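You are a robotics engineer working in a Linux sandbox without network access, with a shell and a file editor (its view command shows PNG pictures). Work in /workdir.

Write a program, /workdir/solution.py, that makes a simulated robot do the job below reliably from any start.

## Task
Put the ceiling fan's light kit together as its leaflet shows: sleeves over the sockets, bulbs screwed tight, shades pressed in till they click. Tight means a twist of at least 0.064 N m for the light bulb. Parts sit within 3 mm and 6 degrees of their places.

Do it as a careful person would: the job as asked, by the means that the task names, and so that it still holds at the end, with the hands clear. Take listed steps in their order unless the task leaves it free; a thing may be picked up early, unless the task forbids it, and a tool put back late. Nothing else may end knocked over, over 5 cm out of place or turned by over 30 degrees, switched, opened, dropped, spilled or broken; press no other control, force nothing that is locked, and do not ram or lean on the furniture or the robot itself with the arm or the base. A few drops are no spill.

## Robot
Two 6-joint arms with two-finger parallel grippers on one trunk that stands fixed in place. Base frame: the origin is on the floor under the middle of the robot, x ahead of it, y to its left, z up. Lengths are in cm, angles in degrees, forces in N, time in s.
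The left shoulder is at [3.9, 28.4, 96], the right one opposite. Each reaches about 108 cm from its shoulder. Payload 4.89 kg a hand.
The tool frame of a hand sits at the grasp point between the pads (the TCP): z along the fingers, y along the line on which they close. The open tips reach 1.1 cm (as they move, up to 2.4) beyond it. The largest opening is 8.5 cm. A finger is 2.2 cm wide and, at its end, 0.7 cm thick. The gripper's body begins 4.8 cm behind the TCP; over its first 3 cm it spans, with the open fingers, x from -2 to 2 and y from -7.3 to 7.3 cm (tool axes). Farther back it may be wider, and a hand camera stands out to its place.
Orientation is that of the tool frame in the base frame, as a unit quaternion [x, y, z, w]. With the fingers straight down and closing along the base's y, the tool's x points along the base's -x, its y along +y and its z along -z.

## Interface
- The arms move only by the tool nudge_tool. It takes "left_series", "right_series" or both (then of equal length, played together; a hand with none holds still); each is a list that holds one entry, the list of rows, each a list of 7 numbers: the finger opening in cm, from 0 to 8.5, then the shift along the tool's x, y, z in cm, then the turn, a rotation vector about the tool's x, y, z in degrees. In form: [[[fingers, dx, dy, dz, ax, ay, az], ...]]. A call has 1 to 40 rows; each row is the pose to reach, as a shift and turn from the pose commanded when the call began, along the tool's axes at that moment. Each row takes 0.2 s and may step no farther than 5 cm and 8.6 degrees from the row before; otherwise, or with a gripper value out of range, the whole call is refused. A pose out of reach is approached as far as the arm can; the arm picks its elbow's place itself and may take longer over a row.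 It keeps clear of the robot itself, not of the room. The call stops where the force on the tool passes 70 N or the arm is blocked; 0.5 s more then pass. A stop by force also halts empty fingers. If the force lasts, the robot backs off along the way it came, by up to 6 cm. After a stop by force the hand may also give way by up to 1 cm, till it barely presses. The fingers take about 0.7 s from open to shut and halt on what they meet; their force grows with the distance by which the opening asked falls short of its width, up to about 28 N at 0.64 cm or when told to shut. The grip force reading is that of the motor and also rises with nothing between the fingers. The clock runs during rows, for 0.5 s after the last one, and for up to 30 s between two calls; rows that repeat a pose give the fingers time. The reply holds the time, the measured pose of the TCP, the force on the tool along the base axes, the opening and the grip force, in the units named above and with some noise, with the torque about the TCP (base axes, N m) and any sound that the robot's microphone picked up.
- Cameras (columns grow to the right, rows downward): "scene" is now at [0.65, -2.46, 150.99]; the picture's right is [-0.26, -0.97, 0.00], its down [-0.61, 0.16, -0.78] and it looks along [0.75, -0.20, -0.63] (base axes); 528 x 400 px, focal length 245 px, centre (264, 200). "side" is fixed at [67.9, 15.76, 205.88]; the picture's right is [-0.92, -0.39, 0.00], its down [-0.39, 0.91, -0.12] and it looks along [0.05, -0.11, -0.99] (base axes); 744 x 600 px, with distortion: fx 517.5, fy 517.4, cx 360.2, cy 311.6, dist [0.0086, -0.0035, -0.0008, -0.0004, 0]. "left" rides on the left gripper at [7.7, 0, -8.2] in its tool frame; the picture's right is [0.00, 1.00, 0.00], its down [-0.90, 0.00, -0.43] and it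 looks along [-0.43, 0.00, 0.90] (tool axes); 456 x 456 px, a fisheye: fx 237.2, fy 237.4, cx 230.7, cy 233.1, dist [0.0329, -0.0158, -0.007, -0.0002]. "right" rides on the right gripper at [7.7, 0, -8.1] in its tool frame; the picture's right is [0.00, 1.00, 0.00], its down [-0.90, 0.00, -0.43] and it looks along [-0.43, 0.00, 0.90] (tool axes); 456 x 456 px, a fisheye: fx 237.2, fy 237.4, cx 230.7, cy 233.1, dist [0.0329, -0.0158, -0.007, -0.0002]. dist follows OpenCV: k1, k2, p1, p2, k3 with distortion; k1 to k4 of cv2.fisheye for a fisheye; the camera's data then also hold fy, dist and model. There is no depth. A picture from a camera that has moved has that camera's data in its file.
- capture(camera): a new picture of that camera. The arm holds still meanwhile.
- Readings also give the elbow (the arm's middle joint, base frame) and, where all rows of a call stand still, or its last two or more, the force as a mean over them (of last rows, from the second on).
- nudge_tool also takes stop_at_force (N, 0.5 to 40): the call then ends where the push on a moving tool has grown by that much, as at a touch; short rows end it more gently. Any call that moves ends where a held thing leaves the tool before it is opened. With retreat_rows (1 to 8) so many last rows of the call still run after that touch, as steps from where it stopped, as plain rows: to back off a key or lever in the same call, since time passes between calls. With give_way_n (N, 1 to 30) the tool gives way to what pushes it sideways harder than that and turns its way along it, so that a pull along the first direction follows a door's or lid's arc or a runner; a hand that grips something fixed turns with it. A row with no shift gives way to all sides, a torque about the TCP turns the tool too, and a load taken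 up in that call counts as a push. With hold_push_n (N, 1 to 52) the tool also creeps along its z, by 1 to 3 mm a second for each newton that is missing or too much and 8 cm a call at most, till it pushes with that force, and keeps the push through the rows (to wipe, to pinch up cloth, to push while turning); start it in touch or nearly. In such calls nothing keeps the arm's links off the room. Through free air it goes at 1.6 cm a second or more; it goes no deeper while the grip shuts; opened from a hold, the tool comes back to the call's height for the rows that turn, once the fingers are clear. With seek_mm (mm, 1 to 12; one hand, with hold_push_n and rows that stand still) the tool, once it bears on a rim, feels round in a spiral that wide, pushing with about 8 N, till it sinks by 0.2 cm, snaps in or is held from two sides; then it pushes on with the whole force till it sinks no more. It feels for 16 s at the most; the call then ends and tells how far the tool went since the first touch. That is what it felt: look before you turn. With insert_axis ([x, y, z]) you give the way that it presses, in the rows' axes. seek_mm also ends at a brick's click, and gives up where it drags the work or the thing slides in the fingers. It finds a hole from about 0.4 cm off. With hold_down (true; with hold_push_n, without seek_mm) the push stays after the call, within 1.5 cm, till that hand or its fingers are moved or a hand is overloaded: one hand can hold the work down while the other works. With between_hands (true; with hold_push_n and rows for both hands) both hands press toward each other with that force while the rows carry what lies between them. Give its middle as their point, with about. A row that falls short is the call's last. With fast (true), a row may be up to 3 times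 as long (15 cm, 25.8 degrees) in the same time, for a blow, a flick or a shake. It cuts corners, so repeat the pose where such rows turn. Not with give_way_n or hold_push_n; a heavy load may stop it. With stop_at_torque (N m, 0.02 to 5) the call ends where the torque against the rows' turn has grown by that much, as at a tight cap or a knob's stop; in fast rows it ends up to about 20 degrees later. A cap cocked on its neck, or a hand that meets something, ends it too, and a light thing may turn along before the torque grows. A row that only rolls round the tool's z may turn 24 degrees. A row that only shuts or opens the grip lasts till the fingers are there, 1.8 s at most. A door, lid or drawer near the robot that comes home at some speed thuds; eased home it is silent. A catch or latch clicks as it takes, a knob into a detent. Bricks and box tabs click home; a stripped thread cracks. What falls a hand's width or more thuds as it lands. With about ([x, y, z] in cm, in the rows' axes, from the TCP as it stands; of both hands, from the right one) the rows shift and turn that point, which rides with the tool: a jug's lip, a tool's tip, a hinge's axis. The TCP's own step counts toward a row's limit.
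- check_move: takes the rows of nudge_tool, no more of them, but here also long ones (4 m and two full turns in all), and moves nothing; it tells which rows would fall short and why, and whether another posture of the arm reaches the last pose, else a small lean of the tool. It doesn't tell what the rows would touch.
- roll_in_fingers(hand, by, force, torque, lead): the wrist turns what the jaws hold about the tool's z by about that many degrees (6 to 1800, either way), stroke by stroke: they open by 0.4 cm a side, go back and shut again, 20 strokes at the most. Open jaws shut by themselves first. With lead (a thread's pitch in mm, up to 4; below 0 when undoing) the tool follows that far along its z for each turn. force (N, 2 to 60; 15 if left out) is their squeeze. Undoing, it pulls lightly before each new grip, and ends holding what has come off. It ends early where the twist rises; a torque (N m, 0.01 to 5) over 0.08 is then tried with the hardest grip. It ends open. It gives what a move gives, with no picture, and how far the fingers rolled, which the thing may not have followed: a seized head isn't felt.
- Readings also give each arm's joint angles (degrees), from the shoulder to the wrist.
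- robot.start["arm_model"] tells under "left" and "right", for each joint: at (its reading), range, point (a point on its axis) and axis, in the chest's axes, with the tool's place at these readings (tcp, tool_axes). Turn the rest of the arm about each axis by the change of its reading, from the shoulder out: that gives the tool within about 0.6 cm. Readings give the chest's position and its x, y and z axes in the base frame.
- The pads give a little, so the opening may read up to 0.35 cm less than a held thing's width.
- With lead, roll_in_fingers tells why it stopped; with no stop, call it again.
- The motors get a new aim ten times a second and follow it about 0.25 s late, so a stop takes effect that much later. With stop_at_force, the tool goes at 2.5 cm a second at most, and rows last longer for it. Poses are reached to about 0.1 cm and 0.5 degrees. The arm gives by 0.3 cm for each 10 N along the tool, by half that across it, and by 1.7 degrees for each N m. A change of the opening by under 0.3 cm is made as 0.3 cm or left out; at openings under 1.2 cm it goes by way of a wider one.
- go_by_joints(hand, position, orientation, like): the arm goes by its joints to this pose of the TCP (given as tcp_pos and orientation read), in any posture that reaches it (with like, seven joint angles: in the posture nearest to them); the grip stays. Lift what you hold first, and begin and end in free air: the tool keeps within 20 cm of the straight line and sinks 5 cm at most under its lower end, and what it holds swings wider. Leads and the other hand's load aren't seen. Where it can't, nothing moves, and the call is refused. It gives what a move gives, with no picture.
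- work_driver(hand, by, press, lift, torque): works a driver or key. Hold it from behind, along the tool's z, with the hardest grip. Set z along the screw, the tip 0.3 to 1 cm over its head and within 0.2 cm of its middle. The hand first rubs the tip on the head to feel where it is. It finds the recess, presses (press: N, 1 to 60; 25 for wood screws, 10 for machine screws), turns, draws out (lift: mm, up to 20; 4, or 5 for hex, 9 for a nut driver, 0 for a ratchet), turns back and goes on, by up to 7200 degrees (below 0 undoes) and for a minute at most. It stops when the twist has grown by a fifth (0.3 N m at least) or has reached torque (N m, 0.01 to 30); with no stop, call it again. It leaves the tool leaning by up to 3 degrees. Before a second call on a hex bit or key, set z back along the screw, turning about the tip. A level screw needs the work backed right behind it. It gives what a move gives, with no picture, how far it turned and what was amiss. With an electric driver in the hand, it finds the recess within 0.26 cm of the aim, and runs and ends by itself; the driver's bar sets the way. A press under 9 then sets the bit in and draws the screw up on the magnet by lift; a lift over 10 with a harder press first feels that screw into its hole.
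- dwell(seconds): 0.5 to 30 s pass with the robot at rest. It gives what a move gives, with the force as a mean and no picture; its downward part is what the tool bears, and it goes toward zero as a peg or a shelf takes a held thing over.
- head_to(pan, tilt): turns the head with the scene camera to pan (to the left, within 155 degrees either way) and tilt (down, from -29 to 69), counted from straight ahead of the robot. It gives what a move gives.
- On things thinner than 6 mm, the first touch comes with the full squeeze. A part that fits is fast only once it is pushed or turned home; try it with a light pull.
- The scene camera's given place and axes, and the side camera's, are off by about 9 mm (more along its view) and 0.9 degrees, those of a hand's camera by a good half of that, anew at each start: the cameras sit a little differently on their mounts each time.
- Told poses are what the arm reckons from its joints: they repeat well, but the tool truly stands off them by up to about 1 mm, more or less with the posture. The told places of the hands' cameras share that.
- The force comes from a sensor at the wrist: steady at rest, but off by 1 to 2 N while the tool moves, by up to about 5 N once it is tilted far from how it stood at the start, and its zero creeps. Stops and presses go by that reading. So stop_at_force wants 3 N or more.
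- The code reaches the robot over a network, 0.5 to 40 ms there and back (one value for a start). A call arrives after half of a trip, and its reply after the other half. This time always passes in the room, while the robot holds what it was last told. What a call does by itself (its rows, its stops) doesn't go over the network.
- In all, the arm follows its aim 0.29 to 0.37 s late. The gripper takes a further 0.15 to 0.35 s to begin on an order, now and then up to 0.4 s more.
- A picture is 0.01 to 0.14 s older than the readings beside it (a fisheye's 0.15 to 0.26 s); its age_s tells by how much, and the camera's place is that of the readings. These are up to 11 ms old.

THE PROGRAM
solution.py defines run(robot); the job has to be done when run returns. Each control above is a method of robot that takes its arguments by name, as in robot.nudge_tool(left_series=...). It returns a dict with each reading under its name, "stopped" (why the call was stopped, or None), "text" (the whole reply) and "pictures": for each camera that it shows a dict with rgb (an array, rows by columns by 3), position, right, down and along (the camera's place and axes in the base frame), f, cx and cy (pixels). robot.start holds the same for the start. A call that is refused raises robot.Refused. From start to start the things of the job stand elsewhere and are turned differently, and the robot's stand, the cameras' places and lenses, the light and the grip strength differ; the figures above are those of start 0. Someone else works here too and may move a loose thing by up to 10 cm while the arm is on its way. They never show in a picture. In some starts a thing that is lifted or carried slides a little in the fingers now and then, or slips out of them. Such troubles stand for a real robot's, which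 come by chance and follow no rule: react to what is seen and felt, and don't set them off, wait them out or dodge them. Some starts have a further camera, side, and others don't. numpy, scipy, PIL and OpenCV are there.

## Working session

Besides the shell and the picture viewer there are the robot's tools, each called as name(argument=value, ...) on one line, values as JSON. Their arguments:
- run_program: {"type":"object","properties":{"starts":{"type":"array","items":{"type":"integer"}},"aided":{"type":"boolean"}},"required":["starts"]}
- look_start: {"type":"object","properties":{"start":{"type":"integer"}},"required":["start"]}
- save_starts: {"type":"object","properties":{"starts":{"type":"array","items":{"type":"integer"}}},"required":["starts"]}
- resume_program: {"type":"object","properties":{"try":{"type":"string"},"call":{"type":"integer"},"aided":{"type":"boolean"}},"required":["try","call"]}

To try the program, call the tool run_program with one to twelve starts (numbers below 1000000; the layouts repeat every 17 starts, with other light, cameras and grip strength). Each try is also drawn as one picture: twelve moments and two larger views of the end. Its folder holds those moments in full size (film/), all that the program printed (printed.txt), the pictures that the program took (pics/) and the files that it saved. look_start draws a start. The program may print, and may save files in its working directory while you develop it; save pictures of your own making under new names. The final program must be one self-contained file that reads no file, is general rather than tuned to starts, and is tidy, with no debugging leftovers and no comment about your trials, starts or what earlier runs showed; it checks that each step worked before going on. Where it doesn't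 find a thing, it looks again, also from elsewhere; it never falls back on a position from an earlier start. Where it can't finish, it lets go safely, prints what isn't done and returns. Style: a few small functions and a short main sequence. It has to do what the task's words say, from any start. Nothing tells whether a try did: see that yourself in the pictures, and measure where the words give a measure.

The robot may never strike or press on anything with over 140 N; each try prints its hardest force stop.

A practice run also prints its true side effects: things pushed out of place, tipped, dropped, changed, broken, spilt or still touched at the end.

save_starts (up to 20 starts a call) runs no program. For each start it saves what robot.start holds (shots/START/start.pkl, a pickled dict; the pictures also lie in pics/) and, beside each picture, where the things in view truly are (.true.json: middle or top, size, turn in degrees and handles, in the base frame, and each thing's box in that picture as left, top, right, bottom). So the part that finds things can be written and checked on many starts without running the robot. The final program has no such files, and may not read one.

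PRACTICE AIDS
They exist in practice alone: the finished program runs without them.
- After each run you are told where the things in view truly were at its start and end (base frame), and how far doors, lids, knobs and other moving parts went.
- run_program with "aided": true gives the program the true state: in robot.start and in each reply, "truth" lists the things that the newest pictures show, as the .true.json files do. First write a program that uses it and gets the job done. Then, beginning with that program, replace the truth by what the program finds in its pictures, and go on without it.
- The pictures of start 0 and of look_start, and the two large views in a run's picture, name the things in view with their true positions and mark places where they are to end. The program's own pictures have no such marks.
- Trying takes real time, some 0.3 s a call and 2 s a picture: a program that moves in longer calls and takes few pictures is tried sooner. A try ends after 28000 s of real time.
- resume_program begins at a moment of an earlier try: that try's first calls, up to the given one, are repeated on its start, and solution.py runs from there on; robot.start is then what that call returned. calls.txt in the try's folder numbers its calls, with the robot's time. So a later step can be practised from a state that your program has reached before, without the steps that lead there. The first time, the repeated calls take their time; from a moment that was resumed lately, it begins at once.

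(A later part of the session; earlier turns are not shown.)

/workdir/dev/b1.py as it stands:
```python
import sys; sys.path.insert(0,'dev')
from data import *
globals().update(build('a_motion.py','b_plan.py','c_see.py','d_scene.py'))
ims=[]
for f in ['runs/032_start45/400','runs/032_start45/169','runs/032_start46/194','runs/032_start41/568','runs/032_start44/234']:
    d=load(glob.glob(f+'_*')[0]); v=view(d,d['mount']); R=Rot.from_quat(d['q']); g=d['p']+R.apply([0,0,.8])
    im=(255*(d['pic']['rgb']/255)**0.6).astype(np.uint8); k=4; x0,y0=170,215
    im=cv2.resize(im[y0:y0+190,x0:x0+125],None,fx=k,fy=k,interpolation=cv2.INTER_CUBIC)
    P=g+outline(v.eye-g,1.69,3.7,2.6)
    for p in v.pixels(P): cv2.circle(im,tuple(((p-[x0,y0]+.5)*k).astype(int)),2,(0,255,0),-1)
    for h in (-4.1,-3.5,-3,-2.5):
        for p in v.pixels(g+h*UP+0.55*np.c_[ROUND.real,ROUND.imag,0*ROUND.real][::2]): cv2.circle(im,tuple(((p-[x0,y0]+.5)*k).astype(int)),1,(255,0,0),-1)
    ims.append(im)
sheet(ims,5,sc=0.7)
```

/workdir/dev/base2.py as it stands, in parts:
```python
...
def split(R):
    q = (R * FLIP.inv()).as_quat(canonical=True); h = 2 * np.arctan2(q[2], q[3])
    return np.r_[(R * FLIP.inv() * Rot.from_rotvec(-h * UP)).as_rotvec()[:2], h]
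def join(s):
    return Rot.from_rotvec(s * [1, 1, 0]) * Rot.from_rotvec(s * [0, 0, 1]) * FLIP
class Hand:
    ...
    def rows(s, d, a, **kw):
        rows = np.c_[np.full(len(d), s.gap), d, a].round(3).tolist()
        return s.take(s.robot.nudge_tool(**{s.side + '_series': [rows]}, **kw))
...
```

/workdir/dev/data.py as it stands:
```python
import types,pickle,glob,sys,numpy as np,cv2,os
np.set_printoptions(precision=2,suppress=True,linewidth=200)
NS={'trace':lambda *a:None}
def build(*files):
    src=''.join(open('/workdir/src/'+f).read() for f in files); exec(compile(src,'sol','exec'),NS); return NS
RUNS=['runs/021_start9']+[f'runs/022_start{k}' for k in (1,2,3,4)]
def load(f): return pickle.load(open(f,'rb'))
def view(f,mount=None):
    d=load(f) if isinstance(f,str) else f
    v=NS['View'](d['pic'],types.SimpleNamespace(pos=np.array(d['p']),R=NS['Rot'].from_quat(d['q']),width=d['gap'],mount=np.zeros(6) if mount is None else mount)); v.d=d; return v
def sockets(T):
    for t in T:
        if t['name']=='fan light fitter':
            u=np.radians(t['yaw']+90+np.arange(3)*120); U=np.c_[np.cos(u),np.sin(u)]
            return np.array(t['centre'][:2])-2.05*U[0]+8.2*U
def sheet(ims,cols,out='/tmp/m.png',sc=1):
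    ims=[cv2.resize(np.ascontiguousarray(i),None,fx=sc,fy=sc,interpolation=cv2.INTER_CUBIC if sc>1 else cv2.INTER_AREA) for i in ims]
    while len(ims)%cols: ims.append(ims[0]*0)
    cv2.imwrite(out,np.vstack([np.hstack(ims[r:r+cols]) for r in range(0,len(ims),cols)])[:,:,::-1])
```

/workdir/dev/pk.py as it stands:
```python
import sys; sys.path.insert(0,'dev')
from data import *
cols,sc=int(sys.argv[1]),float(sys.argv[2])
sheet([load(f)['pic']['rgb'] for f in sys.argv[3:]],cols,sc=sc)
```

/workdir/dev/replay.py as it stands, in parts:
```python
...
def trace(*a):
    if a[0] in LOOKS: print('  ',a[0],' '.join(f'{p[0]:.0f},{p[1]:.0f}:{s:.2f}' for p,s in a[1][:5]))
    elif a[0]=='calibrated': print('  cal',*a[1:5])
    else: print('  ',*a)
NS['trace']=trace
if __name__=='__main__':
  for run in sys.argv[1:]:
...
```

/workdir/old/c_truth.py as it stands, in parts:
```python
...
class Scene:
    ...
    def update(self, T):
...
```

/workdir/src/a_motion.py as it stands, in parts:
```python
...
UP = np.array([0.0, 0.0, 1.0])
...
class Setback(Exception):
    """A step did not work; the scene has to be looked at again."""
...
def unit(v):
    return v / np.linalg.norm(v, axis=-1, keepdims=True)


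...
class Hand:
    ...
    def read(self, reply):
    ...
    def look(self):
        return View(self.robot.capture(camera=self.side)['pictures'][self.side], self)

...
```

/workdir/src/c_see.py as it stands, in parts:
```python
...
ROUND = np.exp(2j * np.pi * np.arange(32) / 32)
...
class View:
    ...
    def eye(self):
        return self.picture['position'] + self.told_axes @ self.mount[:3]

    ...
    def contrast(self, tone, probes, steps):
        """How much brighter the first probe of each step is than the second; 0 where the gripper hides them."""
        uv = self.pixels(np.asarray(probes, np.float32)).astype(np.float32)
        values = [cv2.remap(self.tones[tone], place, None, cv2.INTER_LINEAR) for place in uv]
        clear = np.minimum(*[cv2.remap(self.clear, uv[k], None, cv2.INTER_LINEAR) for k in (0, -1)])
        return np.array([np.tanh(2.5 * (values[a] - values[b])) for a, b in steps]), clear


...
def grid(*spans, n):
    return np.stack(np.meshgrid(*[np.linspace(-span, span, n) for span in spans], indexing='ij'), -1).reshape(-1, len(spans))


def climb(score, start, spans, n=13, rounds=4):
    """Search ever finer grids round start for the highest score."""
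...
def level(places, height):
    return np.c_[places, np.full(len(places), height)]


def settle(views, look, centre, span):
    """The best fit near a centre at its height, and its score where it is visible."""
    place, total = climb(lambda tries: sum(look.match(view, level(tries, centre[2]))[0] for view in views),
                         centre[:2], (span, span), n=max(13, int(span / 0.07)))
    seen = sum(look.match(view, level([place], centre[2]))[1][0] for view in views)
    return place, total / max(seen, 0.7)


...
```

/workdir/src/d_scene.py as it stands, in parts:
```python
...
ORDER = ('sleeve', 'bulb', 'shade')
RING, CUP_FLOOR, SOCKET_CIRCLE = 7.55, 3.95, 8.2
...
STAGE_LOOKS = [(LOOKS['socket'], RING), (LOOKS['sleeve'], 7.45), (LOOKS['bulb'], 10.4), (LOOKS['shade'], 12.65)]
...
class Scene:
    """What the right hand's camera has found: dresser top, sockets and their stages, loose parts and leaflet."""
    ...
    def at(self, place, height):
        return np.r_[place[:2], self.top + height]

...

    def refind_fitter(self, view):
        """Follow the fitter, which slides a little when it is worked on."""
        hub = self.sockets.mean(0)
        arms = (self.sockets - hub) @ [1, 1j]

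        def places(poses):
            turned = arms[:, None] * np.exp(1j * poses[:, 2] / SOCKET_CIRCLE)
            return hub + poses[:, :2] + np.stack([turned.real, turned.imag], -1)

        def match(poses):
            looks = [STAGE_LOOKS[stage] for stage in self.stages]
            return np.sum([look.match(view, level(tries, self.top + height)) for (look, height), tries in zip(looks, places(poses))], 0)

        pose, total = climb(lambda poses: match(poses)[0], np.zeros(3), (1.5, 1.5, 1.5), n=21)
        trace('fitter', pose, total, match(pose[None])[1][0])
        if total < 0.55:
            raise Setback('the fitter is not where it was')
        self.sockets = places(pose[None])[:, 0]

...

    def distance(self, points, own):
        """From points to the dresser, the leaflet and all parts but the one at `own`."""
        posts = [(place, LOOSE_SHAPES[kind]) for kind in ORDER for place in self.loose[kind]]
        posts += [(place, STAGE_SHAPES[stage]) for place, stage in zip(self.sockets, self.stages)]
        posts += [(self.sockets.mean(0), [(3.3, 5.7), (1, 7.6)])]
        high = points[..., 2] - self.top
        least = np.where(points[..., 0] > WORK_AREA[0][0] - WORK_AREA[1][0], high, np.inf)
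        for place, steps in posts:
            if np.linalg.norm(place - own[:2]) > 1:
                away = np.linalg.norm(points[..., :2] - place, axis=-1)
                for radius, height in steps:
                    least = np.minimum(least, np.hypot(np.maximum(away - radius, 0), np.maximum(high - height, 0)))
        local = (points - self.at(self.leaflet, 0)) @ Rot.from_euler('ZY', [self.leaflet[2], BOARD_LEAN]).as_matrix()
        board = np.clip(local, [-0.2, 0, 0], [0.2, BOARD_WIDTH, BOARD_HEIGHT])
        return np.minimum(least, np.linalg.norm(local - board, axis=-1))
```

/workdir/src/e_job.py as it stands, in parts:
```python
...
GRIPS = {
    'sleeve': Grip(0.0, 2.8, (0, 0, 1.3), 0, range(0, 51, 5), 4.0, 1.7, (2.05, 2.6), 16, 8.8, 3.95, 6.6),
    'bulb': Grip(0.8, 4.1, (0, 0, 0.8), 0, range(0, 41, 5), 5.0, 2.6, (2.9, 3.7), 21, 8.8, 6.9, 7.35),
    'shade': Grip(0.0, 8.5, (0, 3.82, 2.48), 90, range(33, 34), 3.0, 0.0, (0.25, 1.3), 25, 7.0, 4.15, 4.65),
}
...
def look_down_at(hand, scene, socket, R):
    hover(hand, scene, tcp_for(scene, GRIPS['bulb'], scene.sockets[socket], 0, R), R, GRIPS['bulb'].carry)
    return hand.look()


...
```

```bash
cd /workdir && python3 - <<'E'
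import sys; sys.path.insert(0,'dev')
from data import *
d=load('runs/032_start45/400_fetch_and_put_on_put_on.pkl')
for t in d['truth']: print({k:v for k,v in t.items() if k not in('box',)})
print(d['p'],d['q'],d['mount'])
E
grep -n -E "^(39[0-9]|40[0-9]|41[0-9]) |^>>" -A1 runs/032_start45/log.txt | sed -n '/^[0-9]*.392 /,/^[0-9]*.420 /p' | cut -c1-220 | head -90
```

```text
{'name': 'fan light fitter', 'centre': [90.2, -14.9, 89.6], 'size': [20.2, 18.4, 7.6], 'yaw': -76.0, 'tilt': 0, 'foot_top_z': [85.8, 93.4]}
{'name': 'socket sleeve', 'centre': [82.6, -9.5, 91.5], 'size': [2.4, 2.4, 3.5], 'yaw': -16.0, 'tilt': 0, 'foot_top_z': [89.8, 93.3]}
{'name': 'socket sleeve', 'centre': [96.2, -13.4, 91.5], 'size': [2.4, 2.4, 3.5], 'yaw': -8.0, 'tilt': 0, 'foot_top_z': [89.8, 93.3]}
{'name': 'socket sleeve', 'centre': [86.0, -23.2, 91.5], 'size': [2.4, 2.4, 3.5], 'yaw': -102.0, 'tilt': 0, 'foot_top_z': [89.8, 93.3]}
{'name': 'light bulb', 'centre': [96.2, -13.4, 96.0], 'size': [3.5, 3.5, 7.9], 'yaw': 23.0, 'tilt': 0, 'foot_top_z': [92.0, 99.9]}
{'name': 'bell shade', 'centre': [74.2, -36.5, 90.2], 'size': [10.2, 10.2, 8.8], 'yaw': -3.0, 'tilt': 0, 'foot_top_z': [85.8, 94.6]}
{'name': 'light bulb', 'centre': [82.6, -9.4, 105.9], 'size': [3.5, 3.5, 7.9], 'yaw': 75.0, 'tilt': 7, 'foot_top_z': [101.8, 110.0]}
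{'name': 'bell shade', 'centre': [95.3, -40.5, 90.2], 'size': [10.2, 10.2, 8.8], 'yaw': -12.0, 'tilt': 0, 'foot_top_z': [85.8, 94.6]}
{'name': 'light bulb', 'centre': [86.9, 5.1, 90.5], 'size': [3.5, 3.5, 7.9], 'yaw': 4.0, 'tilt': 0, 'foot_top_z': [86.6, 94.5]}
{'name': 'bell shade', 'centre': [78.3, -54.1, 90.2], 'size': [10.2, 10.2, 8.8], 'yaw': 22.0, 'tilt': 0, 'foot_top_z': [85.8, 94.6]}
{'name': 'bulb holder', 'centre': [80.4, 4.7, 86.9], 'size': [6.0, 19.0, 2.2], 'yaw': -86.0, 'tilt': 0, 'foot_top_z': [85.8, 88.0]}
{'name': 'hall chest first centre drawer', 'centre': [79.9, -3.0, 72.1], 'handles': [[61.9, -3.0, 74.5]], 'moves': 'slides', 'axis': [-1.0, 0.0, 0.0], 'now': 0.0, 'shut_open': [0.0, 30.0]}
[ 82.62  -9.36 106.79] [-0.61  0.79  0.   -0.  ] [-0.37  0.63  0.04 -0.01 -0.    0.  ]
743:392 picture 392_fetch_and_put_on_take
744:>> refind bulb [80.42 4.78] [-0.02 0.07] 0.80
745:393 t771 r fetch_and_put_on/take/go [80.33 4.82 94.44] zyz [-151  179 -155] F [ 0.7 -0.6  0. ] tw 0.01 w 5.04 
746-       t bulb [80.4, 4.7, 90.5] 0
747:394 picture 394_fetch_and_put_on_take
748:>> refind bulb [80.40 4.85] [0.03 -0.07] 0.76
749:395 t773 r fetch_and_put_on/take/go [80.41 4.81 91.56] zyz [ 47 180  43] F [0.7 0.3 0.2] tw -0.01 w 5.04 
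750-       t bulb [80.4, 4.7, 90.5] 0
751:396 t775 r take/grip/shift [80.41 4.81 91.59] zyz [ 47 180  43] F [0.7 0.2 0.3] tw 0.00 w 3.44 
752-       t bulb [80.4, 4.8, 90.6] 1
753:397 t777 r fetch_and_put_on/take/go [80.37 4.90 94.46] zyz [ 47 180  43] F [ 0.8  0.3 -0.3] tw 0.02 w 3.44 
754-       t bulb [80.3, 4.9, 93.4] 1
755:398 t779 r put_on/hover/go [76.48 2.44 106.83] zyz [ 47 180  43] F [ 0.7 -0.7 -0.8] tw 0.02 w 3.44 
756:399 t782 r put_on/hover/go [82.62 -9.36 106.79] zyz [-143  180  143] F [ 0.7  0.2 -1. ] tw -0.00 w 3.44 
757:400 picture 400_fetch_and_put_on_put_on
758:>> fitter [0.07 -0.04 -0.01] 1.96 3.00
759:401 t784 r fetch_and_put_on/put_on/go [82.66 -9.35 104.69] zyz [-142  180  142] F [ 0.6  0.1 -0.2] tw -0.00 w 3.44 
760:402 t788 r fetch_and_put_on/put_on/go [82.83 -9.34 99.50] zyz [ 38 180 -38] F [0.3 0.  0. ] tw 0.00 w 3.44 
761-       sleeve [82.6, -9.5, 91.5] 0 t bulb [82.9, -9.3, 98.6] 7
762:403 t790 r put_on/lower/shift [82.81 -9.33 98.23] zyz [ 11 180 -64] F [ 0.7 -0.1  0.5] tw -0.01 w 3.44  the force on the tool changed by as much as was asked; the commanded pose now lies on the row's line, as far 
763-       sleeve [82.6, -9.5, 91.5] 0 t bulb [82.9, -9.3, 97.4] 7
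764:404 t808 r put_on/lower/shift [83.14 -9.76 98.10] zyz [ -26  179 -101] F [ 6.5 -2.7  2.8] tw 0.02 w 3.4 
765-       sleeve [82.5, -9.5, 91.5] 0 t bulb [83.2, -9.8, 97.3] 10
766:>> lowered 7.39 6.90 None
767:405 t809 r put_on/hover/go [83.02 -9.65 106.62] zyz [ -8 180 -82] F [ 0.5  0.2 -0.7] tw 0.03 w 3.4 
768:406 t811 r put_on/hover/go [82.63 -9.45 106.86] zyz [ -7 180 -83] F [ 1.   0.  -0.8] tw 0.02 w 3.4 
769:407 picture 407_fetch_and_put_on_put_on
770:>> fitter [-0.08 -0.01 0.08] 1.97 3.00
771:408 t813 r fetch_and_put_on/put_on/go [82.59 -9.45 104.62] zyz [173 180  97] F [ 0.9 -0.3  0.1] tw -0.00 w 3.4 
772:409 t816 r fetch_and_put_on/put_on/go [82.67 -9.39 99.53] zyz [173 180  97] F [0.6 0.2 0. ] tw -0.01 w 3.4 
773-       sleeve [82.5, -9.5, 91.5] 0 t bulb [82.7, -9.4, 98.7] 9
774:410 t819 r put_on/lower/shift [82.66 -9.41 98.18] zyz [173 180  97] F [0.7 0.5 0.2] tw -0.02 w 3.4  the force on the tool changed by as much as was asked; the commanded pose now lies on the row's line, as far 
775-       sleeve [82.5, -9.5, 91.5] 0 t bulb [82.7, -9.4, 97.3] 9
776:411 t836 r put_on/lower/shift [82.15 -9.49 97.68] zyz [-175  179  111] F [-0.5  1.5  1.5] tw -0.00 w 3.4 
777-       sleeve [82.8, -9.4, 91.5] 0 t bulb [82.2, -9.5, 96.9] 9
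778:>> lowered 6.97 6.90 None
779:412 t840 r put_on/stroke/shift [82.28 -9.54 97.48] zyz [ 51 179  96] F [2.6 0.9 0.3] tw -0.02 w 3.4 
780-       sleeve [82.3, -10.2, 91.5] 0 t bulb [82.2, -9.6, 96.7] 11
781:413 t842 r let_go/grip/shift [82.16 -9.52 97.48] zyz [ 56 179 101] F [0.7 0.1 0.5] tw -0.01 w 5.0 
782-       sleeve [82.3, -10.2, 91.5] 0
783:414 t844 r put_on/let_go/go [82.12 -9.59 101.45] zyz [ 56 179 101] F [ 0.9  0.2 -1.1] tw 0.03 w 5.0 
784-       sleeve [82.3, -10.2, 91.5] 0
785:415 t845 r look_down_at/hover/go [82.15 -9.58 106.80] zyz [ 56 179 101] F [ 0.   0.  -0.1] tw 0.02 w 5.0 
786:416 t850 r look_down_at/hover/go [82.60 -9.49 106.85] zyz [154 180  79] F [ 1.  -0.3 -0.7] tw 0.01 w 5.0 
787:417 picture 417_screw_bulb_look_down_at
788:>> on socket 2 [1.53 -0.54] 0.15
789:418 t851 r back_off/hover/go [82.47 -9.45 106.86] zyz [127 180  53] F [ 1.  -0.3 -0.6] tw 0.02 w 5.0 
790:419 t853 r back_off/hover/go [77.28 -11.74 116.99] zyz [127 180  53] F [ 1.2 -0.2 -0.6] tw 0.01 w 5.0 
791-420 t854 r back_off/hover/go [77.19 -11.70 116.99] zyz [127 180  53] F [ 0.7  0.  -0.7] tw 0.02 w 5.0 
```

```bash
cd /workdir && cp -r src old/src_032 && python3 - <<'E'
import re
p='src/d_scene.py'; s=open(p).read()
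a=s.index('    def refind_fitter(self, view):'); b=s.index('    def distance(self')
s=s[:a]+'''    def follow_fitter(self, view, socket, rise=0):
        """Find the socket, or its last part at `rise` over its seat. The fitter slides a little when it is worked on."""
        hub = self.sockets.mean(0)
        arms = (self.sockets - hub) @ [1, 1j]
        looks, heights = zip(*[STAGE_LOOKS[stage] for stage in self.stages])
        heights = self.top + np.array(heights) + rise * np.eye(3)[socket]

        def places(poses):
            turned = arms[:, None] * np.exp(1j * poses[:, 2] / SOCKET_CIRCLE)
            return hub + poses[:, :2] + np.stack([turned.real, turned.imag], -1)

        def match(poses):
            scores = [look.match(view, level(tries, height))[0] for look, tries, height in zip(looks, places(poses), heights)]
            scores = np.maximum(scores, 0.25 * (np.arange(3) != socket)[:, None])
            return scores.sum(0) - 0.03 * (poses ** 2).sum(1)

        pose, _ = climb(match, np.zeros(3), (1.6, 1.6, 1.6), n=23)
        found = places(pose[None])[:, 0]
        found[socket], score = settle([view], looks[socket], np.r_[found[socket], heights[socket]], 0.15)
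        trace('fitter', self.stages, socket, pose, found[socket] - places(pose[None])[socket, 0], score)
        if score < 0.3:
            raise Setback('the socket does not look as it should')
        self.sockets = found

'''+s[b:]
open(p,'w').write(s)
E
cat > dev/f1.py <<'E'
import sys,re; sys.path.insert(0,'dev')
from data import *
globals().update(build('a_motion.py','b_plan.py','c_see.py','d_scene.py'))
rng=np.random.default_rng(0); rows=[]
def top_of(run):
    t=open(run+'/log.txt').read(); l=[x for x in t.splitlines() if x.startswith('>> calibrated')][-1]
    v=[float(x) for x in re.findall(r'-?\d+\.\d+',l)][-9:]; return np.mean(v[2::3])-RING
for run in sorted(glob.glob('runs/032_*'))[int(sys.argv[1])::2]:
    top=top_of(run)
    for f in sorted(glob.glob(run+'/*put_on_put_on.pkl')+glob.glob(run+'/*look_down_at.pkl')):
        d=load(f); T=d['truth']; S=sockets(T)
        if S is None: print('no fitter',f); continue
        stages=[0,0,0]; rise=[0,0,0]; ft=[t for t in T if t['name']=='fan light fitter'][0]['foot_top_z'][0]
        for t in T:
            k=t['name'].split()[-1]
            if k in ORDER:
                dd=np.linalg.norm(S-t['centre'][:2],axis=1); j=dd.argmin()
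                if dd[j]<0.9 and 3<t['foot_top_z'][0]-ft<7.5:
                    if ORDER.index(k)+1>stages[j]: stages[j]=ORDER.index(k)+1; S[j]=t['centre'][:2]; rise[j]=t['foot_top_z'][0]-ft-{'sleeve':3.95,'bulb':6.17,'shade':4.05}[k]
        m=max(stages)
        stages=[max(s,m-1) for s in stages]
        R=Rot.from_quat(d['q']); tip=d['p']+R.apply([0,3.82,2.48] if d['gap']<1.5 else [0,0,1])
        sock=np.linalg.norm(S-tip[:2],axis=1).argmin()
        v=view(d,d['mount']); sc=Scene(None); sc.top=top; sc.stages=stages
        for amp in (0.15,1.0):
            pose=rng.uniform(-amp,amp,3); hub=S.mean(0); z=((S-hub)@[1,1j])*np.exp(1j*pose[2]/8.2); sc.sockets=hub+pose[:2]+np.c_[z.real,z.imag]
            log=[]; NS['trace']=lambda *a:log.append(a)
            try: sc.follow_fitter(v,sock,rise[sock] if 'screw' in f else 0)
            except Setback: pass
            e=np.linalg.norm(sc.sockets-S,axis=1); kind=os.path.basename(f)[4:9]
            rows.append((kind,stages[sock],amp,e[sock],e.max(),log[-1][-1],np.linalg.norm(log[-1][-2])))
            if e[sock]>0.25 or e.max()>0.4+1.6*amp or log[-1][-1]<0.38: print(f[5:35],stages,sock,amp,'err',e,'score %.2f'%log[-1][-1])
import itertools
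for key in sorted({r[:3] for r in rows}):
    a=np.array([r[3:] for r in rows if r[:3]==key]); print(key,len(a),'target err med/max',np.median(a[:,0]).round(2),a[:,0].max().round(2),'all',np.median(a[:,1]).round(2),a[:,1].max().round(2),'score min/med',a[:,2].min().round(2),np.median(a[:,2]).round(2),'own',a[:,3].max().round(2))
E
(timeout 550 python3 dev/f1.py 0 > /tmp/f0.txt 2>&1 & timeout 550 python3 dev/f1.py 1 > /tmp/f1.txt 2>&1; wait); cat /tmp/f0.txt /tmp/f1.txt
```

```text
032_start35/080_fetch_and_put_ [1, 1, 0] 2 0.15 err [0.1  0.09 0.03] score 0.38
032_start35/080_fetch_and_put_ [1, 1, 0] 2 1.0 err [0.09 0.08 0.03] score 0.38
032_start40/047_inspect_look_d [1, 0, 0] 0 0.15 err [0.26 0.25 0.24] score 0.77
032_start40/047_inspect_look_d [1, 0, 0] 0 1.0 err [0.26 0.25 0.24] score 0.77
032_start40/076_fetch_and_put_ [1, 1, 0] 2 0.15 err [0.2  0.19 0.26] score 0.97
032_start40/095_fetch_and_put_ [1, 1, 1] 0 0.15 err [0.27 0.26 0.24] score 0.76
032_start40/095_fetch_and_put_ [1, 1, 1] 0 1.0 err [0.27 0.26 0.24] score 0.76
032_start40/277_fetch_and_put_ [2, 2, 1] 2 0.15 err [0.23 0.27 0.3 ] score 0.34
032_start40/277_fetch_and_put_ [2, 2, 1] 2 1.0 err [0.22 0.27 0.3 ] score 0.34
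032_start40/360_inspect_look_d [2, 2, 2] 2 0.15 err [0.36 0.32 0.27] score 0.71
032_start40/360_inspect_look_d [2, 2, 2] 2 1.0 err [0.36 0.32 0.26] score 0.71
032_start40/380_click_shade_lo [3, 2, 2] 0 0.15 err [0.28 0.21 0.17] score 0.95
032_start40/380_click_shade_lo [3, 2, 2] 0 1.0 err [0.28 0.21 0.18] score 0.95
032_start40/427_click_shade_lo [3, 3, 2] 1 0.15 err [0.27 0.3  0.17] score 0.91
032_start40/427_click_shade_lo [3, 3, 2] 1 1.0 err [0.27 0.3  0.17] score 0.91
032_start40/440_click_shade_lo [3, 3, 2] 1 0.15 err [0.29 0.33 0.24] score 0.91
032_start40/440_click_shade_lo [3, 3, 2] 1 1.0 err [0.28 0.33 0.16] score 0.91
032_start42/069_fetch_and_put_ [1, 0, 0] 1 0.15 err [0.24 0.26 0.26] score 0.96
032_start42/069_fetch_and_put_ [1, 0, 0] 1 1.0 err [0.24 0.27 0.27] score 0.96
032_start42/076_fetch_and_put_ [1, 0, 0] 1 0.15 err [0.24 0.27 0.27] score 0.91
032_start42/076_fetch_and_put_ [1, 0, 0] 1 1.0 err [0.24 0.27 0.27] score 0.91
032_start42/095_fetch_and_put_ [1, 1, 0] 2 0.15 err [0.22 0.22 0.25] score 0.99
032_start42/114_fetch_and_put_ [1, 1, 1] 0 0.15 err [0.11 0.18 0.21] score 0.35
032_start42/114_fetch_and_put_ [1, 1, 1] 0 1.0 err [0.11 0.18 0.21] score 0.34
032_start42/401_click_shade_lo [3, 2, 2] 0 0.15 err [0.31 0.23 0.21] score 0.94
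032_start42/401_click_shade_lo [3, 2, 2] 0 1.0 err [0.31 0.23 0.21] score 0.94
032_start42/438_fetch_and_put_ [3, 2, 2] 1 0.15 err [0.05 0.14 0.19] score 0.35
032_start42/438_fetch_and_put_ [3, 2, 2] 1 1.0 err [0.06 0.15 0.19] score 0.35
032_start42/473_inspect_look_d [3, 3, 2] 1 0.15 err [0.18 0.25 0.26] score 0.93
032_start42/473_inspect_look_d [3, 3, 2] 1 1.0 err [0.18 0.26 0.26] score 0.93
032_start44/234_fetch_and_put_ [2, 1, 1] 2 0.15 err [0.45 0.33 0.25] score 0.50
032_start44/234_fetch_and_put_ [2, 1, 1] 2 1.0 err [0.41 0.66 0.25] score 0.50
032_start44/372_fetch_and_put_ [2, 1, 2] 1 0.15 err [0.18 0.26 0.18] score 0.76
032_start44/372_fetch_and_put_ [2, 1, 2] 1 1.0 err [0.18 0.26 0.18] score 0.76
('click', 3, 0.15) 22 target err med/max 0.2 0.33 all 0.21 0.33 score min/med 0.87 0.93 own 0.11
('click', 3, 1.0) 22 target err med/max 0.2 0.33 all 0.21 0.33 score min/med 0.87 0.93 own 0.1
('fetch', 0, 0.15) 22 target err med/max 0.12 0.27 all 0.16 0.28 score min/med 0.38 0.89 own 0.12
('fetch', 0, 1.0) 22 target err med/max 0.12 0.27 all 0.16 0.29 score min/med 0.38 0.89 own 0.11
('fetch', 1, 0.15) 21 target err med/max 0.17 0.3 all 0.2 0.54 score min/med 0.34 0.67 own 0.11
('fetch', 1, 1.0) 21 target err med/max 0.17 0.3 all 0.2 0.71 score min/med 0.34 0.67 own 0.11
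('fetch', 2, 0.15) 18 target err med/max 0.14 0.22 all 0.18 0.22 score min/med 0.35 0.45 own 0.09
('fetch', 2, 1.0) 18 target err med/max 0.14 0.22 all 0.19 1.48 score min/med 0.35 0.45 own 0.08
('inspe', 1, 0.15) 18 target err med/max 0.15 0.26 all 0.17 0.27 score min/med 0.43 0.68 own 0.14
('inspe', 1, 1.0) 18 target err med/max 0.15 0.26 all 0.17 0.28 score min/med 0.43 0.68 own 0.15
('inspe', 2, 0.15) 18 target err med/max 0.15 0.27 all 0.17 0.36 score min/med 0.62 0.71 own 0.12
('inspe', 2, 1.0) 18 target err med/max 0.15 0.26 all 0.18 0.63 score min/med 0.62 0.71 own 0.12
('inspe', 3, 0.15) 18 target err med/max 0.16 0.25 all 0.17 0.26 score min/med 0.89 0.94 own 0.08
('inspe', 3, 1.0) 18 target err med/max 0.16 0.26 all 0.18 0.26 score min/med 0.89 0.94 own 0.08
('screw', 2, 0.15) 18 target err med/max 0.14 0.24 all 0.18 0.3 score min/med 0.65 0.75 own 0.1
('screw', 2, 1.0) 18 target err med/max 0.14 0.24 all 0.18 0.59 score min/med 0.65 0.75 own 0.1
032_start36/064_fetch_and_put_ [1, 0, 0] 1 0.15 err [0.21 0.31 0.24] score 0.93
032_start36/064_fetch_and_put_ [1, 0, 0] 1 1.0 err [0.21 0.31 0.24] score 0.93
032_start36/106_fetch_and_put_ [1, 1, 0] 2 0.15 err [0.24 0.3  0.25] score 0.37
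032_start36/106_fetch_and_put_ [1, 1, 0] 2 1.0 err [0.24 0.3  0.25] score 0.37
032_start36/222_fetch_and_put_ [2, 1, 1] 1 1.0 err [0.19 0.25 0.18] score 0.46
032_start39/047_inspect_look_d [1, 0, 0] 0 0.15 err [0.27 0.17 0.2 ] score 0.79
032_start39/047_inspect_look_d [1, 0, 0] 0 1.0 err [0.27 0.17 0.2 ] score 0.79
032_start39/066_inspect_look_d [1, 1, 0] 1 0.15 err [0.24 0.26 0.23] score 0.60
032_start39/066_inspect_look_d [1, 1, 0] 1 1.0 err [0.24 0.26 0.22] score 0.60
032_start39/108_inspect_look_d [1, 1, 1] 2 0.15 err [0.19 0.17 0.26] score 0.51
032_start39/108_inspect_look_d [1, 1, 1] 2 1.0 err [0.18 0.16 0.26] score 0.51
032_start39/118_fetch_and_put_ [1, 1, 1] 0 0.15 err [0.28 0.2  0.19] score 0.74
032_start39/118_fetch_and_put_ [1, 1, 1] 0 1.0 err [0.27 0.2  0.16] score 0.74
032_start39/128_screw_bulb_loo [2, 1, 1] 0 0.15 err [0.28 0.23 0.2 ] score 0.86
032_start39/128_screw_bulb_loo [2, 1, 1] 0 1.0 err [0.28 0.23 0.2 ] score 0.86
032_start39/213_fetch_and_put_ [2, 1, 1] 1 0.15 err [0.14 0.09 0.21] score 0.33
032_start39/213_fetch_and_put_ [2, 1, 1] 1 1.0 err [0.14 0.1  0.21] score 0.33
032_start41/912_fetch_and_put_ [3, 2, 3] 1 0.15 err [0.07 0.17 0.22] score 0.37
032_start41/912_fetch_and_put_ [3, 2, 3] 1 1.0 err [1.07 0.16 0.94] score 0.37
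032_start43/101_screw_bulb_loo [2, 1, 1] 0 0.15 err [0.25 0.13 0.14] score 0.82
032_start43/101_screw_bulb_loo [2, 1, 1] 0 1.0 err [0.26 0.12 0.14] score 0.82
032_start45/057_fetch_and_put_ [1, 0, 0] 1 0.15 err [0.19 0.28 0.19] score 0.90
032_start45/057_fetch_and_put_ [1, 0, 0] 1 1.0 err [0.19 0.28 0.19] score 0.90
032_start47/103_screw_bulb_loo [2, 1, 1] 0 0.15 err [0.38 0.18 0.19] score 0.69
032_start47/103_screw_bulb_loo [2, 1, 1] 0 1.0 err [0.38 0.18 0.2 ] score 0.69
('click', 3, 0.15) 16 target err med/max 0.12 0.24 all 0.17 0.27 score min/med 0.83 0.92 own 0.1
('click', 3, 1.0) 16 target err med/max 0.12 0.23 all 0.17 0.26 score min/med 0.83 0.92 own 0.12
('fetch', 0, 0.15) 22 target err med/max 0.16 0.31 all 0.2 0.31 score min/med 0.37 0.85 own 0.09
('fetch', 0, 1.0) 22 target err med/max 0.17 0.31 all 0.2 0.31 score min/med 0.37 0.85 own 0.09
('fetch', 1, 0.15) 19 target err med/max 0.15 0.28 all 0.18 0.28 score min/med 0.33 0.64 own 0.17
('fetch', 1, 1.0) 19 target err med/max 0.15 0.27 all 0.2 0.27 score min/med 0.33 0.64 own 0.18
('fetch', 2, 0.15) 21 target err med/max 0.15 0.24 all 0.18 0.32 score min/med 0.37 0.42 own 0.07
('fetch', 2, 1.0) 21 target err med/max 0.16 0.23 all 0.22 1.64 score min/med 0.37 0.42 own 0.07
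('inspe', 1, 0.15) 18 target err med/max 0.14 0.27 all 0.2 0.27 score min/med 0.51 0.72 own 0.1
('inspe', 1, 1.0) 18 target err med/max 0.14 0.27 all 0.2 0.27 score min/med 0.51 0.72 own 0.1
('inspe', 2, 0.15) 17 target err med/max 0.15 0.24 all 0.17 0.28 score min/med 0.62 0.71 own 0.13
('inspe', 2, 1.0) 17 target err med/max 0.15 0.23 all 0.17 0.28 score min/med 0.62 0.71 own 0.13
('inspe', 3, 0.15) 14 target err med/max 0.14 0.21 all 0.14 0.21 score min/med 0.83 0.92 own 0.09
('inspe', 3, 1.0) 14 target err med/max 0.13 0.22 all 0.14 0.22 score min/med 0.83 0.92 own 0.07
('screw', 1, 0.15) 1 target err med/max 0.18 0.18 all 0.18 0.18 score min/med 0.48 0.48 own 0.05
('screw', 1, 1.0) 1 target err med/max 0.18 0.18 all 0.18 0.18 score min/med 0.48 0.48 own 0.04
('screw', 2, 0.15) 17 target err med/max 0.17 0.38 all 0.18 0.38 score min/med 0.67 0.73 own 0.18
('screw', 2, 1.0) 17 target err med/max 0.17 0.38 all 0.18 0.38 score min/med 0.67 0.73 own 0.2
```

```bash
cd /workdir && python3 dev/pk.py 4 0.75 runs/032_start35/080_f* runs/032_start36/106_f* runs/032_start40/277_f* runs/032_start42/114_f* runs/032_start39/213_f* runs/032_start42/438_f* runs/032_start41/912_f* runs/032_start44/234_f*
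```

```text
(no output)
```

View /tmp/m.png

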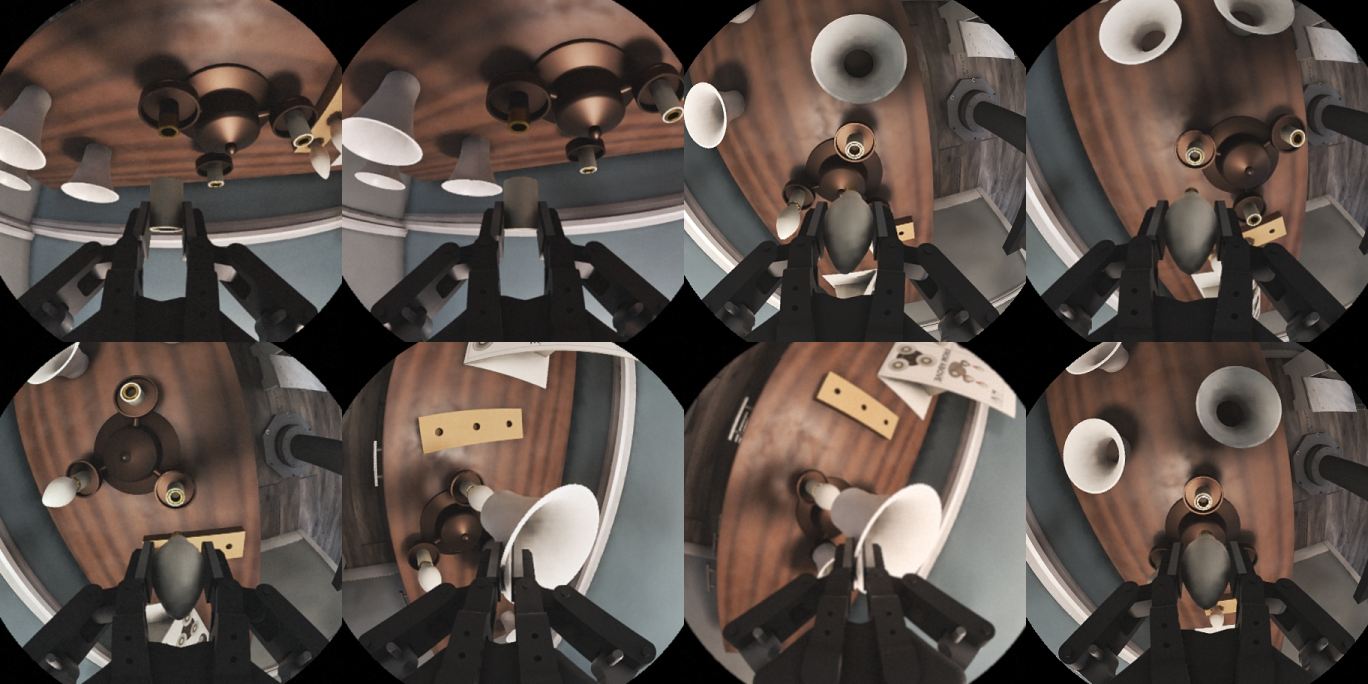

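```bash
cd /workdir && cat > dev/h1.py <<'E'
import sys,re; sys.path.insert(0,'dev')
from data import *
globals().update(build('a_motion.py','b_plan.py','c_see.py','d_scene.py','e_job.py'))
for run in sorted(glob.glob('runs/032_*')+glob.glob('runs/025_*')):
    out=[]
    for f in sorted(glob.glob(run+'/*put_on_put_on.pkl')):
        d=load(f); R=Rot.from_quat(d['q']); kind='shade' if d['gap']<1.5 else 'sleeve' if d['gap']<2.8 else 'bulb'; g=GRIPS[kind]
        mid=d['p']+R.apply(g.offset)+({'shade':4.4,'sleeve':1.75,'bulb':3.95}[kind]-g.height)*UP
        T=[t for t in d['truth'] if t['name'].endswith(kind) and np.linalg.norm(t['centre']-mid)<2.5]
        if not T: out.append(kind[:2]+'?'); continue
        e=T[0]['centre']-mid; az=R.as_euler('ZYZ')[0]
        fx=unit(R.apply([1,0,0] if kind!='shade' else [0,1,0])*(1-UP)); e=np.array([e@fx,e@np.cross(UP,fx),e[2]])
        out.append(f"{os.path.basename(f)[:3]}{kind[:2]}:{T[0]['tilt']}"+(f"({e[0]:.1f},{e[1]:.1f},{e[2]:.1f})" if abs(e).max()>0.25 or T[0]['tilt']>1 else ''))
    print(run[-7:],' '.join(out))
E
python3 dev/h1.py 2>&1 | grep -v -i gimbal
```

```text
start17 038sl:1 057sl:0 102sl:0(-0.4,0.1,0.1) 121bu:2(0.1,0.1,0.1) 197bu:1 273bu:1 348sh:1 382sh:2(0.1,0.1,0.1) 484sh:1
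_start4 038sl:1 057sl:0 076sl:1 095bu:1 172bu:0 249bu:1 323sh:1 460sh:1 493sh:1
start35 038sl:1 057sl:0 080sl:0 087sl:0 106bu:0 205bu:0 296bu:1 389sh:1 422sh:0 456sh:1
start36 038sl:0 045sl:0 064sl:0 106sl:0 125bu:2(-0.0,-0.0,-0.0) 222bu:0 317bu:1 408sh:1 442sh:1 475sh:1
start37 038sl:1 057sl:0 099sl:0 118bu:0 209bu:0 302bu:0 396sh:1 430sh:0 464sh:0
start39 038sl:0(-0.3,0.0,-0.0) 057sl:0 099sl:1 118bu:0 213bu:0 305bu:0 395sh:1 429sh:1 462sh:1
start40 038sl:0 057sl:0 076sl:0 095bu:0 187bu:0 277bu:2(0.0,-0.1,-0.2) 371sh:1 418sh:1 464sh:1
start41 038sl:0 057sl:1 076sl:0 095bu:1 466bu:0 568bu:1 670sh:1 718sh:1 752sh:0 784sh:1 816sh:0 848sh:1 880sh:0 912sh:1
start42 038sl:0 045sl:0 069sl:1 076sl:0 095sl:0 114bu:1 204bu:0 301bu:1 391sh:1 438sh:1 484sh:1
start43 038sl:0 056sl:0 074sl:0 092bu:1 276bu:0 365bu:1 458sh:0 492sh:0 525sh:1 557sh:1
start44 038sl:1 057sl:0 076sl:0 095bu:1 234bu:1 324bu:1 330bu:1 336bu:1 372bu:0 467sh:1 502sh:1 536sh:1
start45 038sl:1(0.2,-0.1,-0.8) 057sl:0 099sl:0 106sl:0 113sl:0 150sl:0 169bu:1 400bu:7(0.0,-0.0,0.1) 407bu:9(0.0,0.1,0.1) 443bu:0
start46 038sl:0 057sl:1 076sl:0 083sl:0 101bu:4(-0.2,-0.0,-0.1) 194bu:1 286bu:0 381sh:1 414sh:1 447sh:1
start47 038sl:0 056sl:0 075sl:1 094bu:0 267bu:0 362bu:0 451sh:0 484sh:0 517sh:1
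```

```bash
cd /workdir && python3 dev/b1.py
```

```text
(no output)
```

View /tmp/m.png

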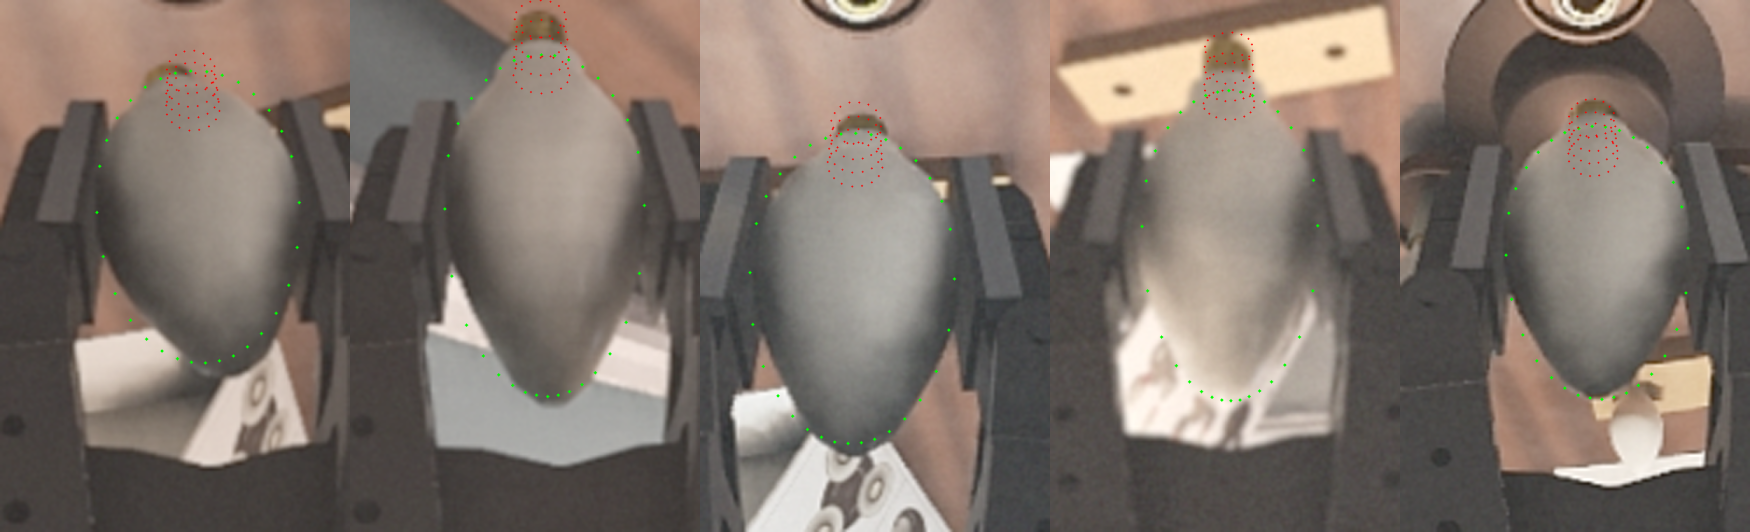

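```bash
cd /workdir && cat > dev/b2.py <<'E'
import sys,re; sys.path.insert(0,'dev')
from data import *
globals().update(build('a_motion.py','b_plan.py','c_see.py','d_scene.py','e_job.py'))
from scipy.interpolate import PchipInterpolator
items=[]
for f in sorted(glob.glob('runs/032_*/*put_on_put_on.pkl')+glob.glob('runs/025_*/*put_on_put_on.pkl')):
    d=load(f)
    if d['gap']>2.8:
        R=Rot.from_quat(d['q']); mid=d['p']+R.apply([0,0,.8]); T=[t for t in d['truth'] if t['name'].endswith('bulb') and np.linalg.norm(t['centre']-mid)<2.5][0]
        items.append((f,view(d,d['mount']),mid,R,T['tilt']))
def support(eye,mid,prof):
    ray=unit(eye-mid); across=unit(np.cross(ray,UP))
    n=ROUND.real[:,None]*across+ROUND.imag[:,None]*np.cross(ray,across)
    for _ in range(2):
        flat=np.hypot(n[:,0],n[:,1]); k=(np.outer(flat,prof[:,1])+np.outer(n[:,2],prof[:,0])).argmax(1)
        P=prof[k,:1]*UP+prof[k,1:]*unit(n*(1-UP))
        r=unit(eye-mid-P); n=unit(n-r*(n*r).sum(1,keepdims=True))
    return P,n
def edge(v,P,n,w=0.06):
    s=0
    for tone in ('green','pale'): s=s+abs(v.contrast(tone,[P-w*n,P+w*n],[(0,1)])[0][0])
    return s/2
if __name__=='__main__':
    H=np.array([-4.1,-1.5,-0.7,0,0.8,1.6,2.4,3.1,3.55,3.8]); Rr=np.array([0.55,1.25,1.6,1.72,1.62,1.35,0.98,0.58,0.28,0.0])
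    def prof(Rr,H=H):
        h=np.linspace(H[1],H[-1],60); return np.vstack([[H[0],Rr[0]],np.c_[h,PchipInterpolator(H[1:],Rr[1:])(h)]])
    good=[i for i in items if i[4]<=1]
    def total(Rr,H):
        s=0
        for f,v,mid,R,t in good:
            P,n=support(v.eye,mid,prof(Rr,H)); sh=grid(.1,.15,n=3)@R.apply([[0,1,0],[1,0,0]])
            s+=edge(v,mid+P+sh[:,None],n).mean(1).max()
        return s/len(good)
    best=total(Rr,H); print(best)
    for it in range(3):
        for arr,k in [(Rr,k) for k in range(9)]+[(H,0),(H,9),(H,8)]:
            for dlt in (0.08/(it+1),-0.08/(it+1)):
                while True:
                    arr[k]+=dlt; s=total(Rr,H)
                    if s>best: best=s
                    else: arr[k]-=dlt; break
        print(best,H,Rr)
E
time python3 dev/b2.py
```

```text
0.39949098
0.51137555 [-4.02 -1.5  -0.7   0.    0.8   1.6   2.4   3.1   3.55  3.8 ] [0.39 1.25 1.84 1.72 1.38 1.43 1.14 0.42 0.52 0.  ]
0.56719184 [-4.06 -1.5  -0.7   0.    0.8   1.6   2.4   3.1   3.51  3.8 ] [0.39 1.25 1.68 1.56 1.42 1.23 1.14 0.5  0.52 0.  ]
0.57042813 [-4.06 -1.5  -0.7   0.    0.8   1.6   2.4   3.1   3.51  3.77] [0.42 1.22 1.68 1.56 1.47 1.26 1.14 0.55 0.52 0.  ]
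real	0m2.775s
user	0m2.825s
sys	0m0.141s
```

```bash
cd /workdir && cat > dev/b3.py <<'E'
import sys; sys.path.insert(0,'dev')
from b2 import *
import b2
b2.ROUND=np.exp(2j*np.pi*np.arange(128)/128)
prof=np.array([(-4.05,0.42),(-1.2,1.45),(-0.7,1.66),(-0.3,1.68),(0,1.65),(0.8,1.5),(1.6,1.3),(2.4,1.05),(3.0,0.78),(3.5,0.48),(3.7,0.25),(3.78,0)])
offs=np.arange(-0.3,0.31,0.02); acc=np.zeros((36,len(offs))); cnt=np.zeros(36)
for f,v,mid,R,t in items:
    if t>1: continue
    P,n=support(v.eye,mid,prof); e=edge(v,mid+P+offs[:,None,None]*n,n,0.03); b=((np.degrees(np.arcsin(n[:,2]))+90)//5).astype(int)
    np.add.at(acc,b,e.T); np.add.at(cnt,b,1)
pts=[]
for b in range(36):
    if cnt[b]>10:
        el=np.radians(b*5-87.5); s0=(np.cos(el)*prof[:,1]+np.sin(el)*prof[:,0]); a=acc[b]/cnt[b]; k=a.argmax()
        print(f'{b*5-87.5:6.1f} n={cnt[b]:4.0f} knot {prof[s0.argmax()]} off {offs[k]:.2f} peak {a[k]:.2f} support {s0.max()+offs[k]:.2f}')
E
python3 dev/b3.py
```

```text
 -47.5 n=  23 knot [-4.05  0.42] off -0.12 peak 0.25 support 3.15
 -42.5 n=  75 knot [-4.05  0.42] off -0.12 peak 0.33 support 2.93
 -37.5 n= 249 knot [-4.05  0.42] off -0.10 peak 0.29 support 2.70
 -32.5 n= 336 knot [-4.05  0.42] off -0.14 peak 0.30 support 2.39
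 -27.5 n= 463 knot [-4.05  0.42] off -0.16 peak 0.34 support 2.08
 -22.5 n= 310 knot [-4.05  0.42] off -0.14 peak 0.32 support 1.80
 -17.5 n= 234 knot [-0.7   1.66] off 0.00 peak 0.31 support 1.79
 -12.5 n= 236 knot [-0.7   1.66] off 0.00 peak 0.30 support 1.77
  -7.5 n= 216 knot [-0.7   1.66] off 0.02 peak 0.31 support 1.76
  -2.5 n= 202 knot [-0.3   1.68] off 0.00 peak 0.23 support 1.69
   2.5 n= 206 knot [-0.3   1.68] off 0.30 peak 0.18 support 1.97
   7.5 n= 210 knot [0.   1.65] off -0.22 peak 0.16 support 1.42
  12.5 n= 164 knot [0.8 1.5] off -0.18 peak 0.17 support 1.46
  17.5 n= 210 knot [2.4  1.05] off 0.16 peak 0.25 support 1.88
  22.5 n= 192 knot [2.4  1.05] off 0.14 peak 0.30 support 2.03
  27.5 n= 172 knot [3.   0.78] off 0.06 peak 0.29 support 2.14
  32.5 n= 188 knot [3.5  0.48] off 0.14 peak 0.28 support 2.43
  37.5 n= 180 knot [3.5  0.48] off 0.02 peak 0.28 support 2.53
  42.5 n= 186 knot [3.5  0.48] off 0.12 peak 0.28 support 2.84
  47.5 n= 210 knot [3.5  0.48] off 0.12 peak 0.29 support 3.02
  52.5 n= 243 knot [3.7  0.25] off 0.00 peak 0.31 support 3.09
  57.5 n= 237 knot [3.7  0.25] off 0.14 peak 0.31 support 3.39
  62.5 n= 180 knot [3.7  0.25] off 0.06 peak 0.35 support 3.46
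  67.5 n= 122 knot [3.7  0.25] off 0.08 peak 0.32 support 3.59
  72.5 n=  52 knot [3.78 0.  ] off 0.04 peak 0.37 support 3.65
  77.5 n=  23 knot [3.78 0.  ] off 0.06 peak 0.41 support 3.75
```

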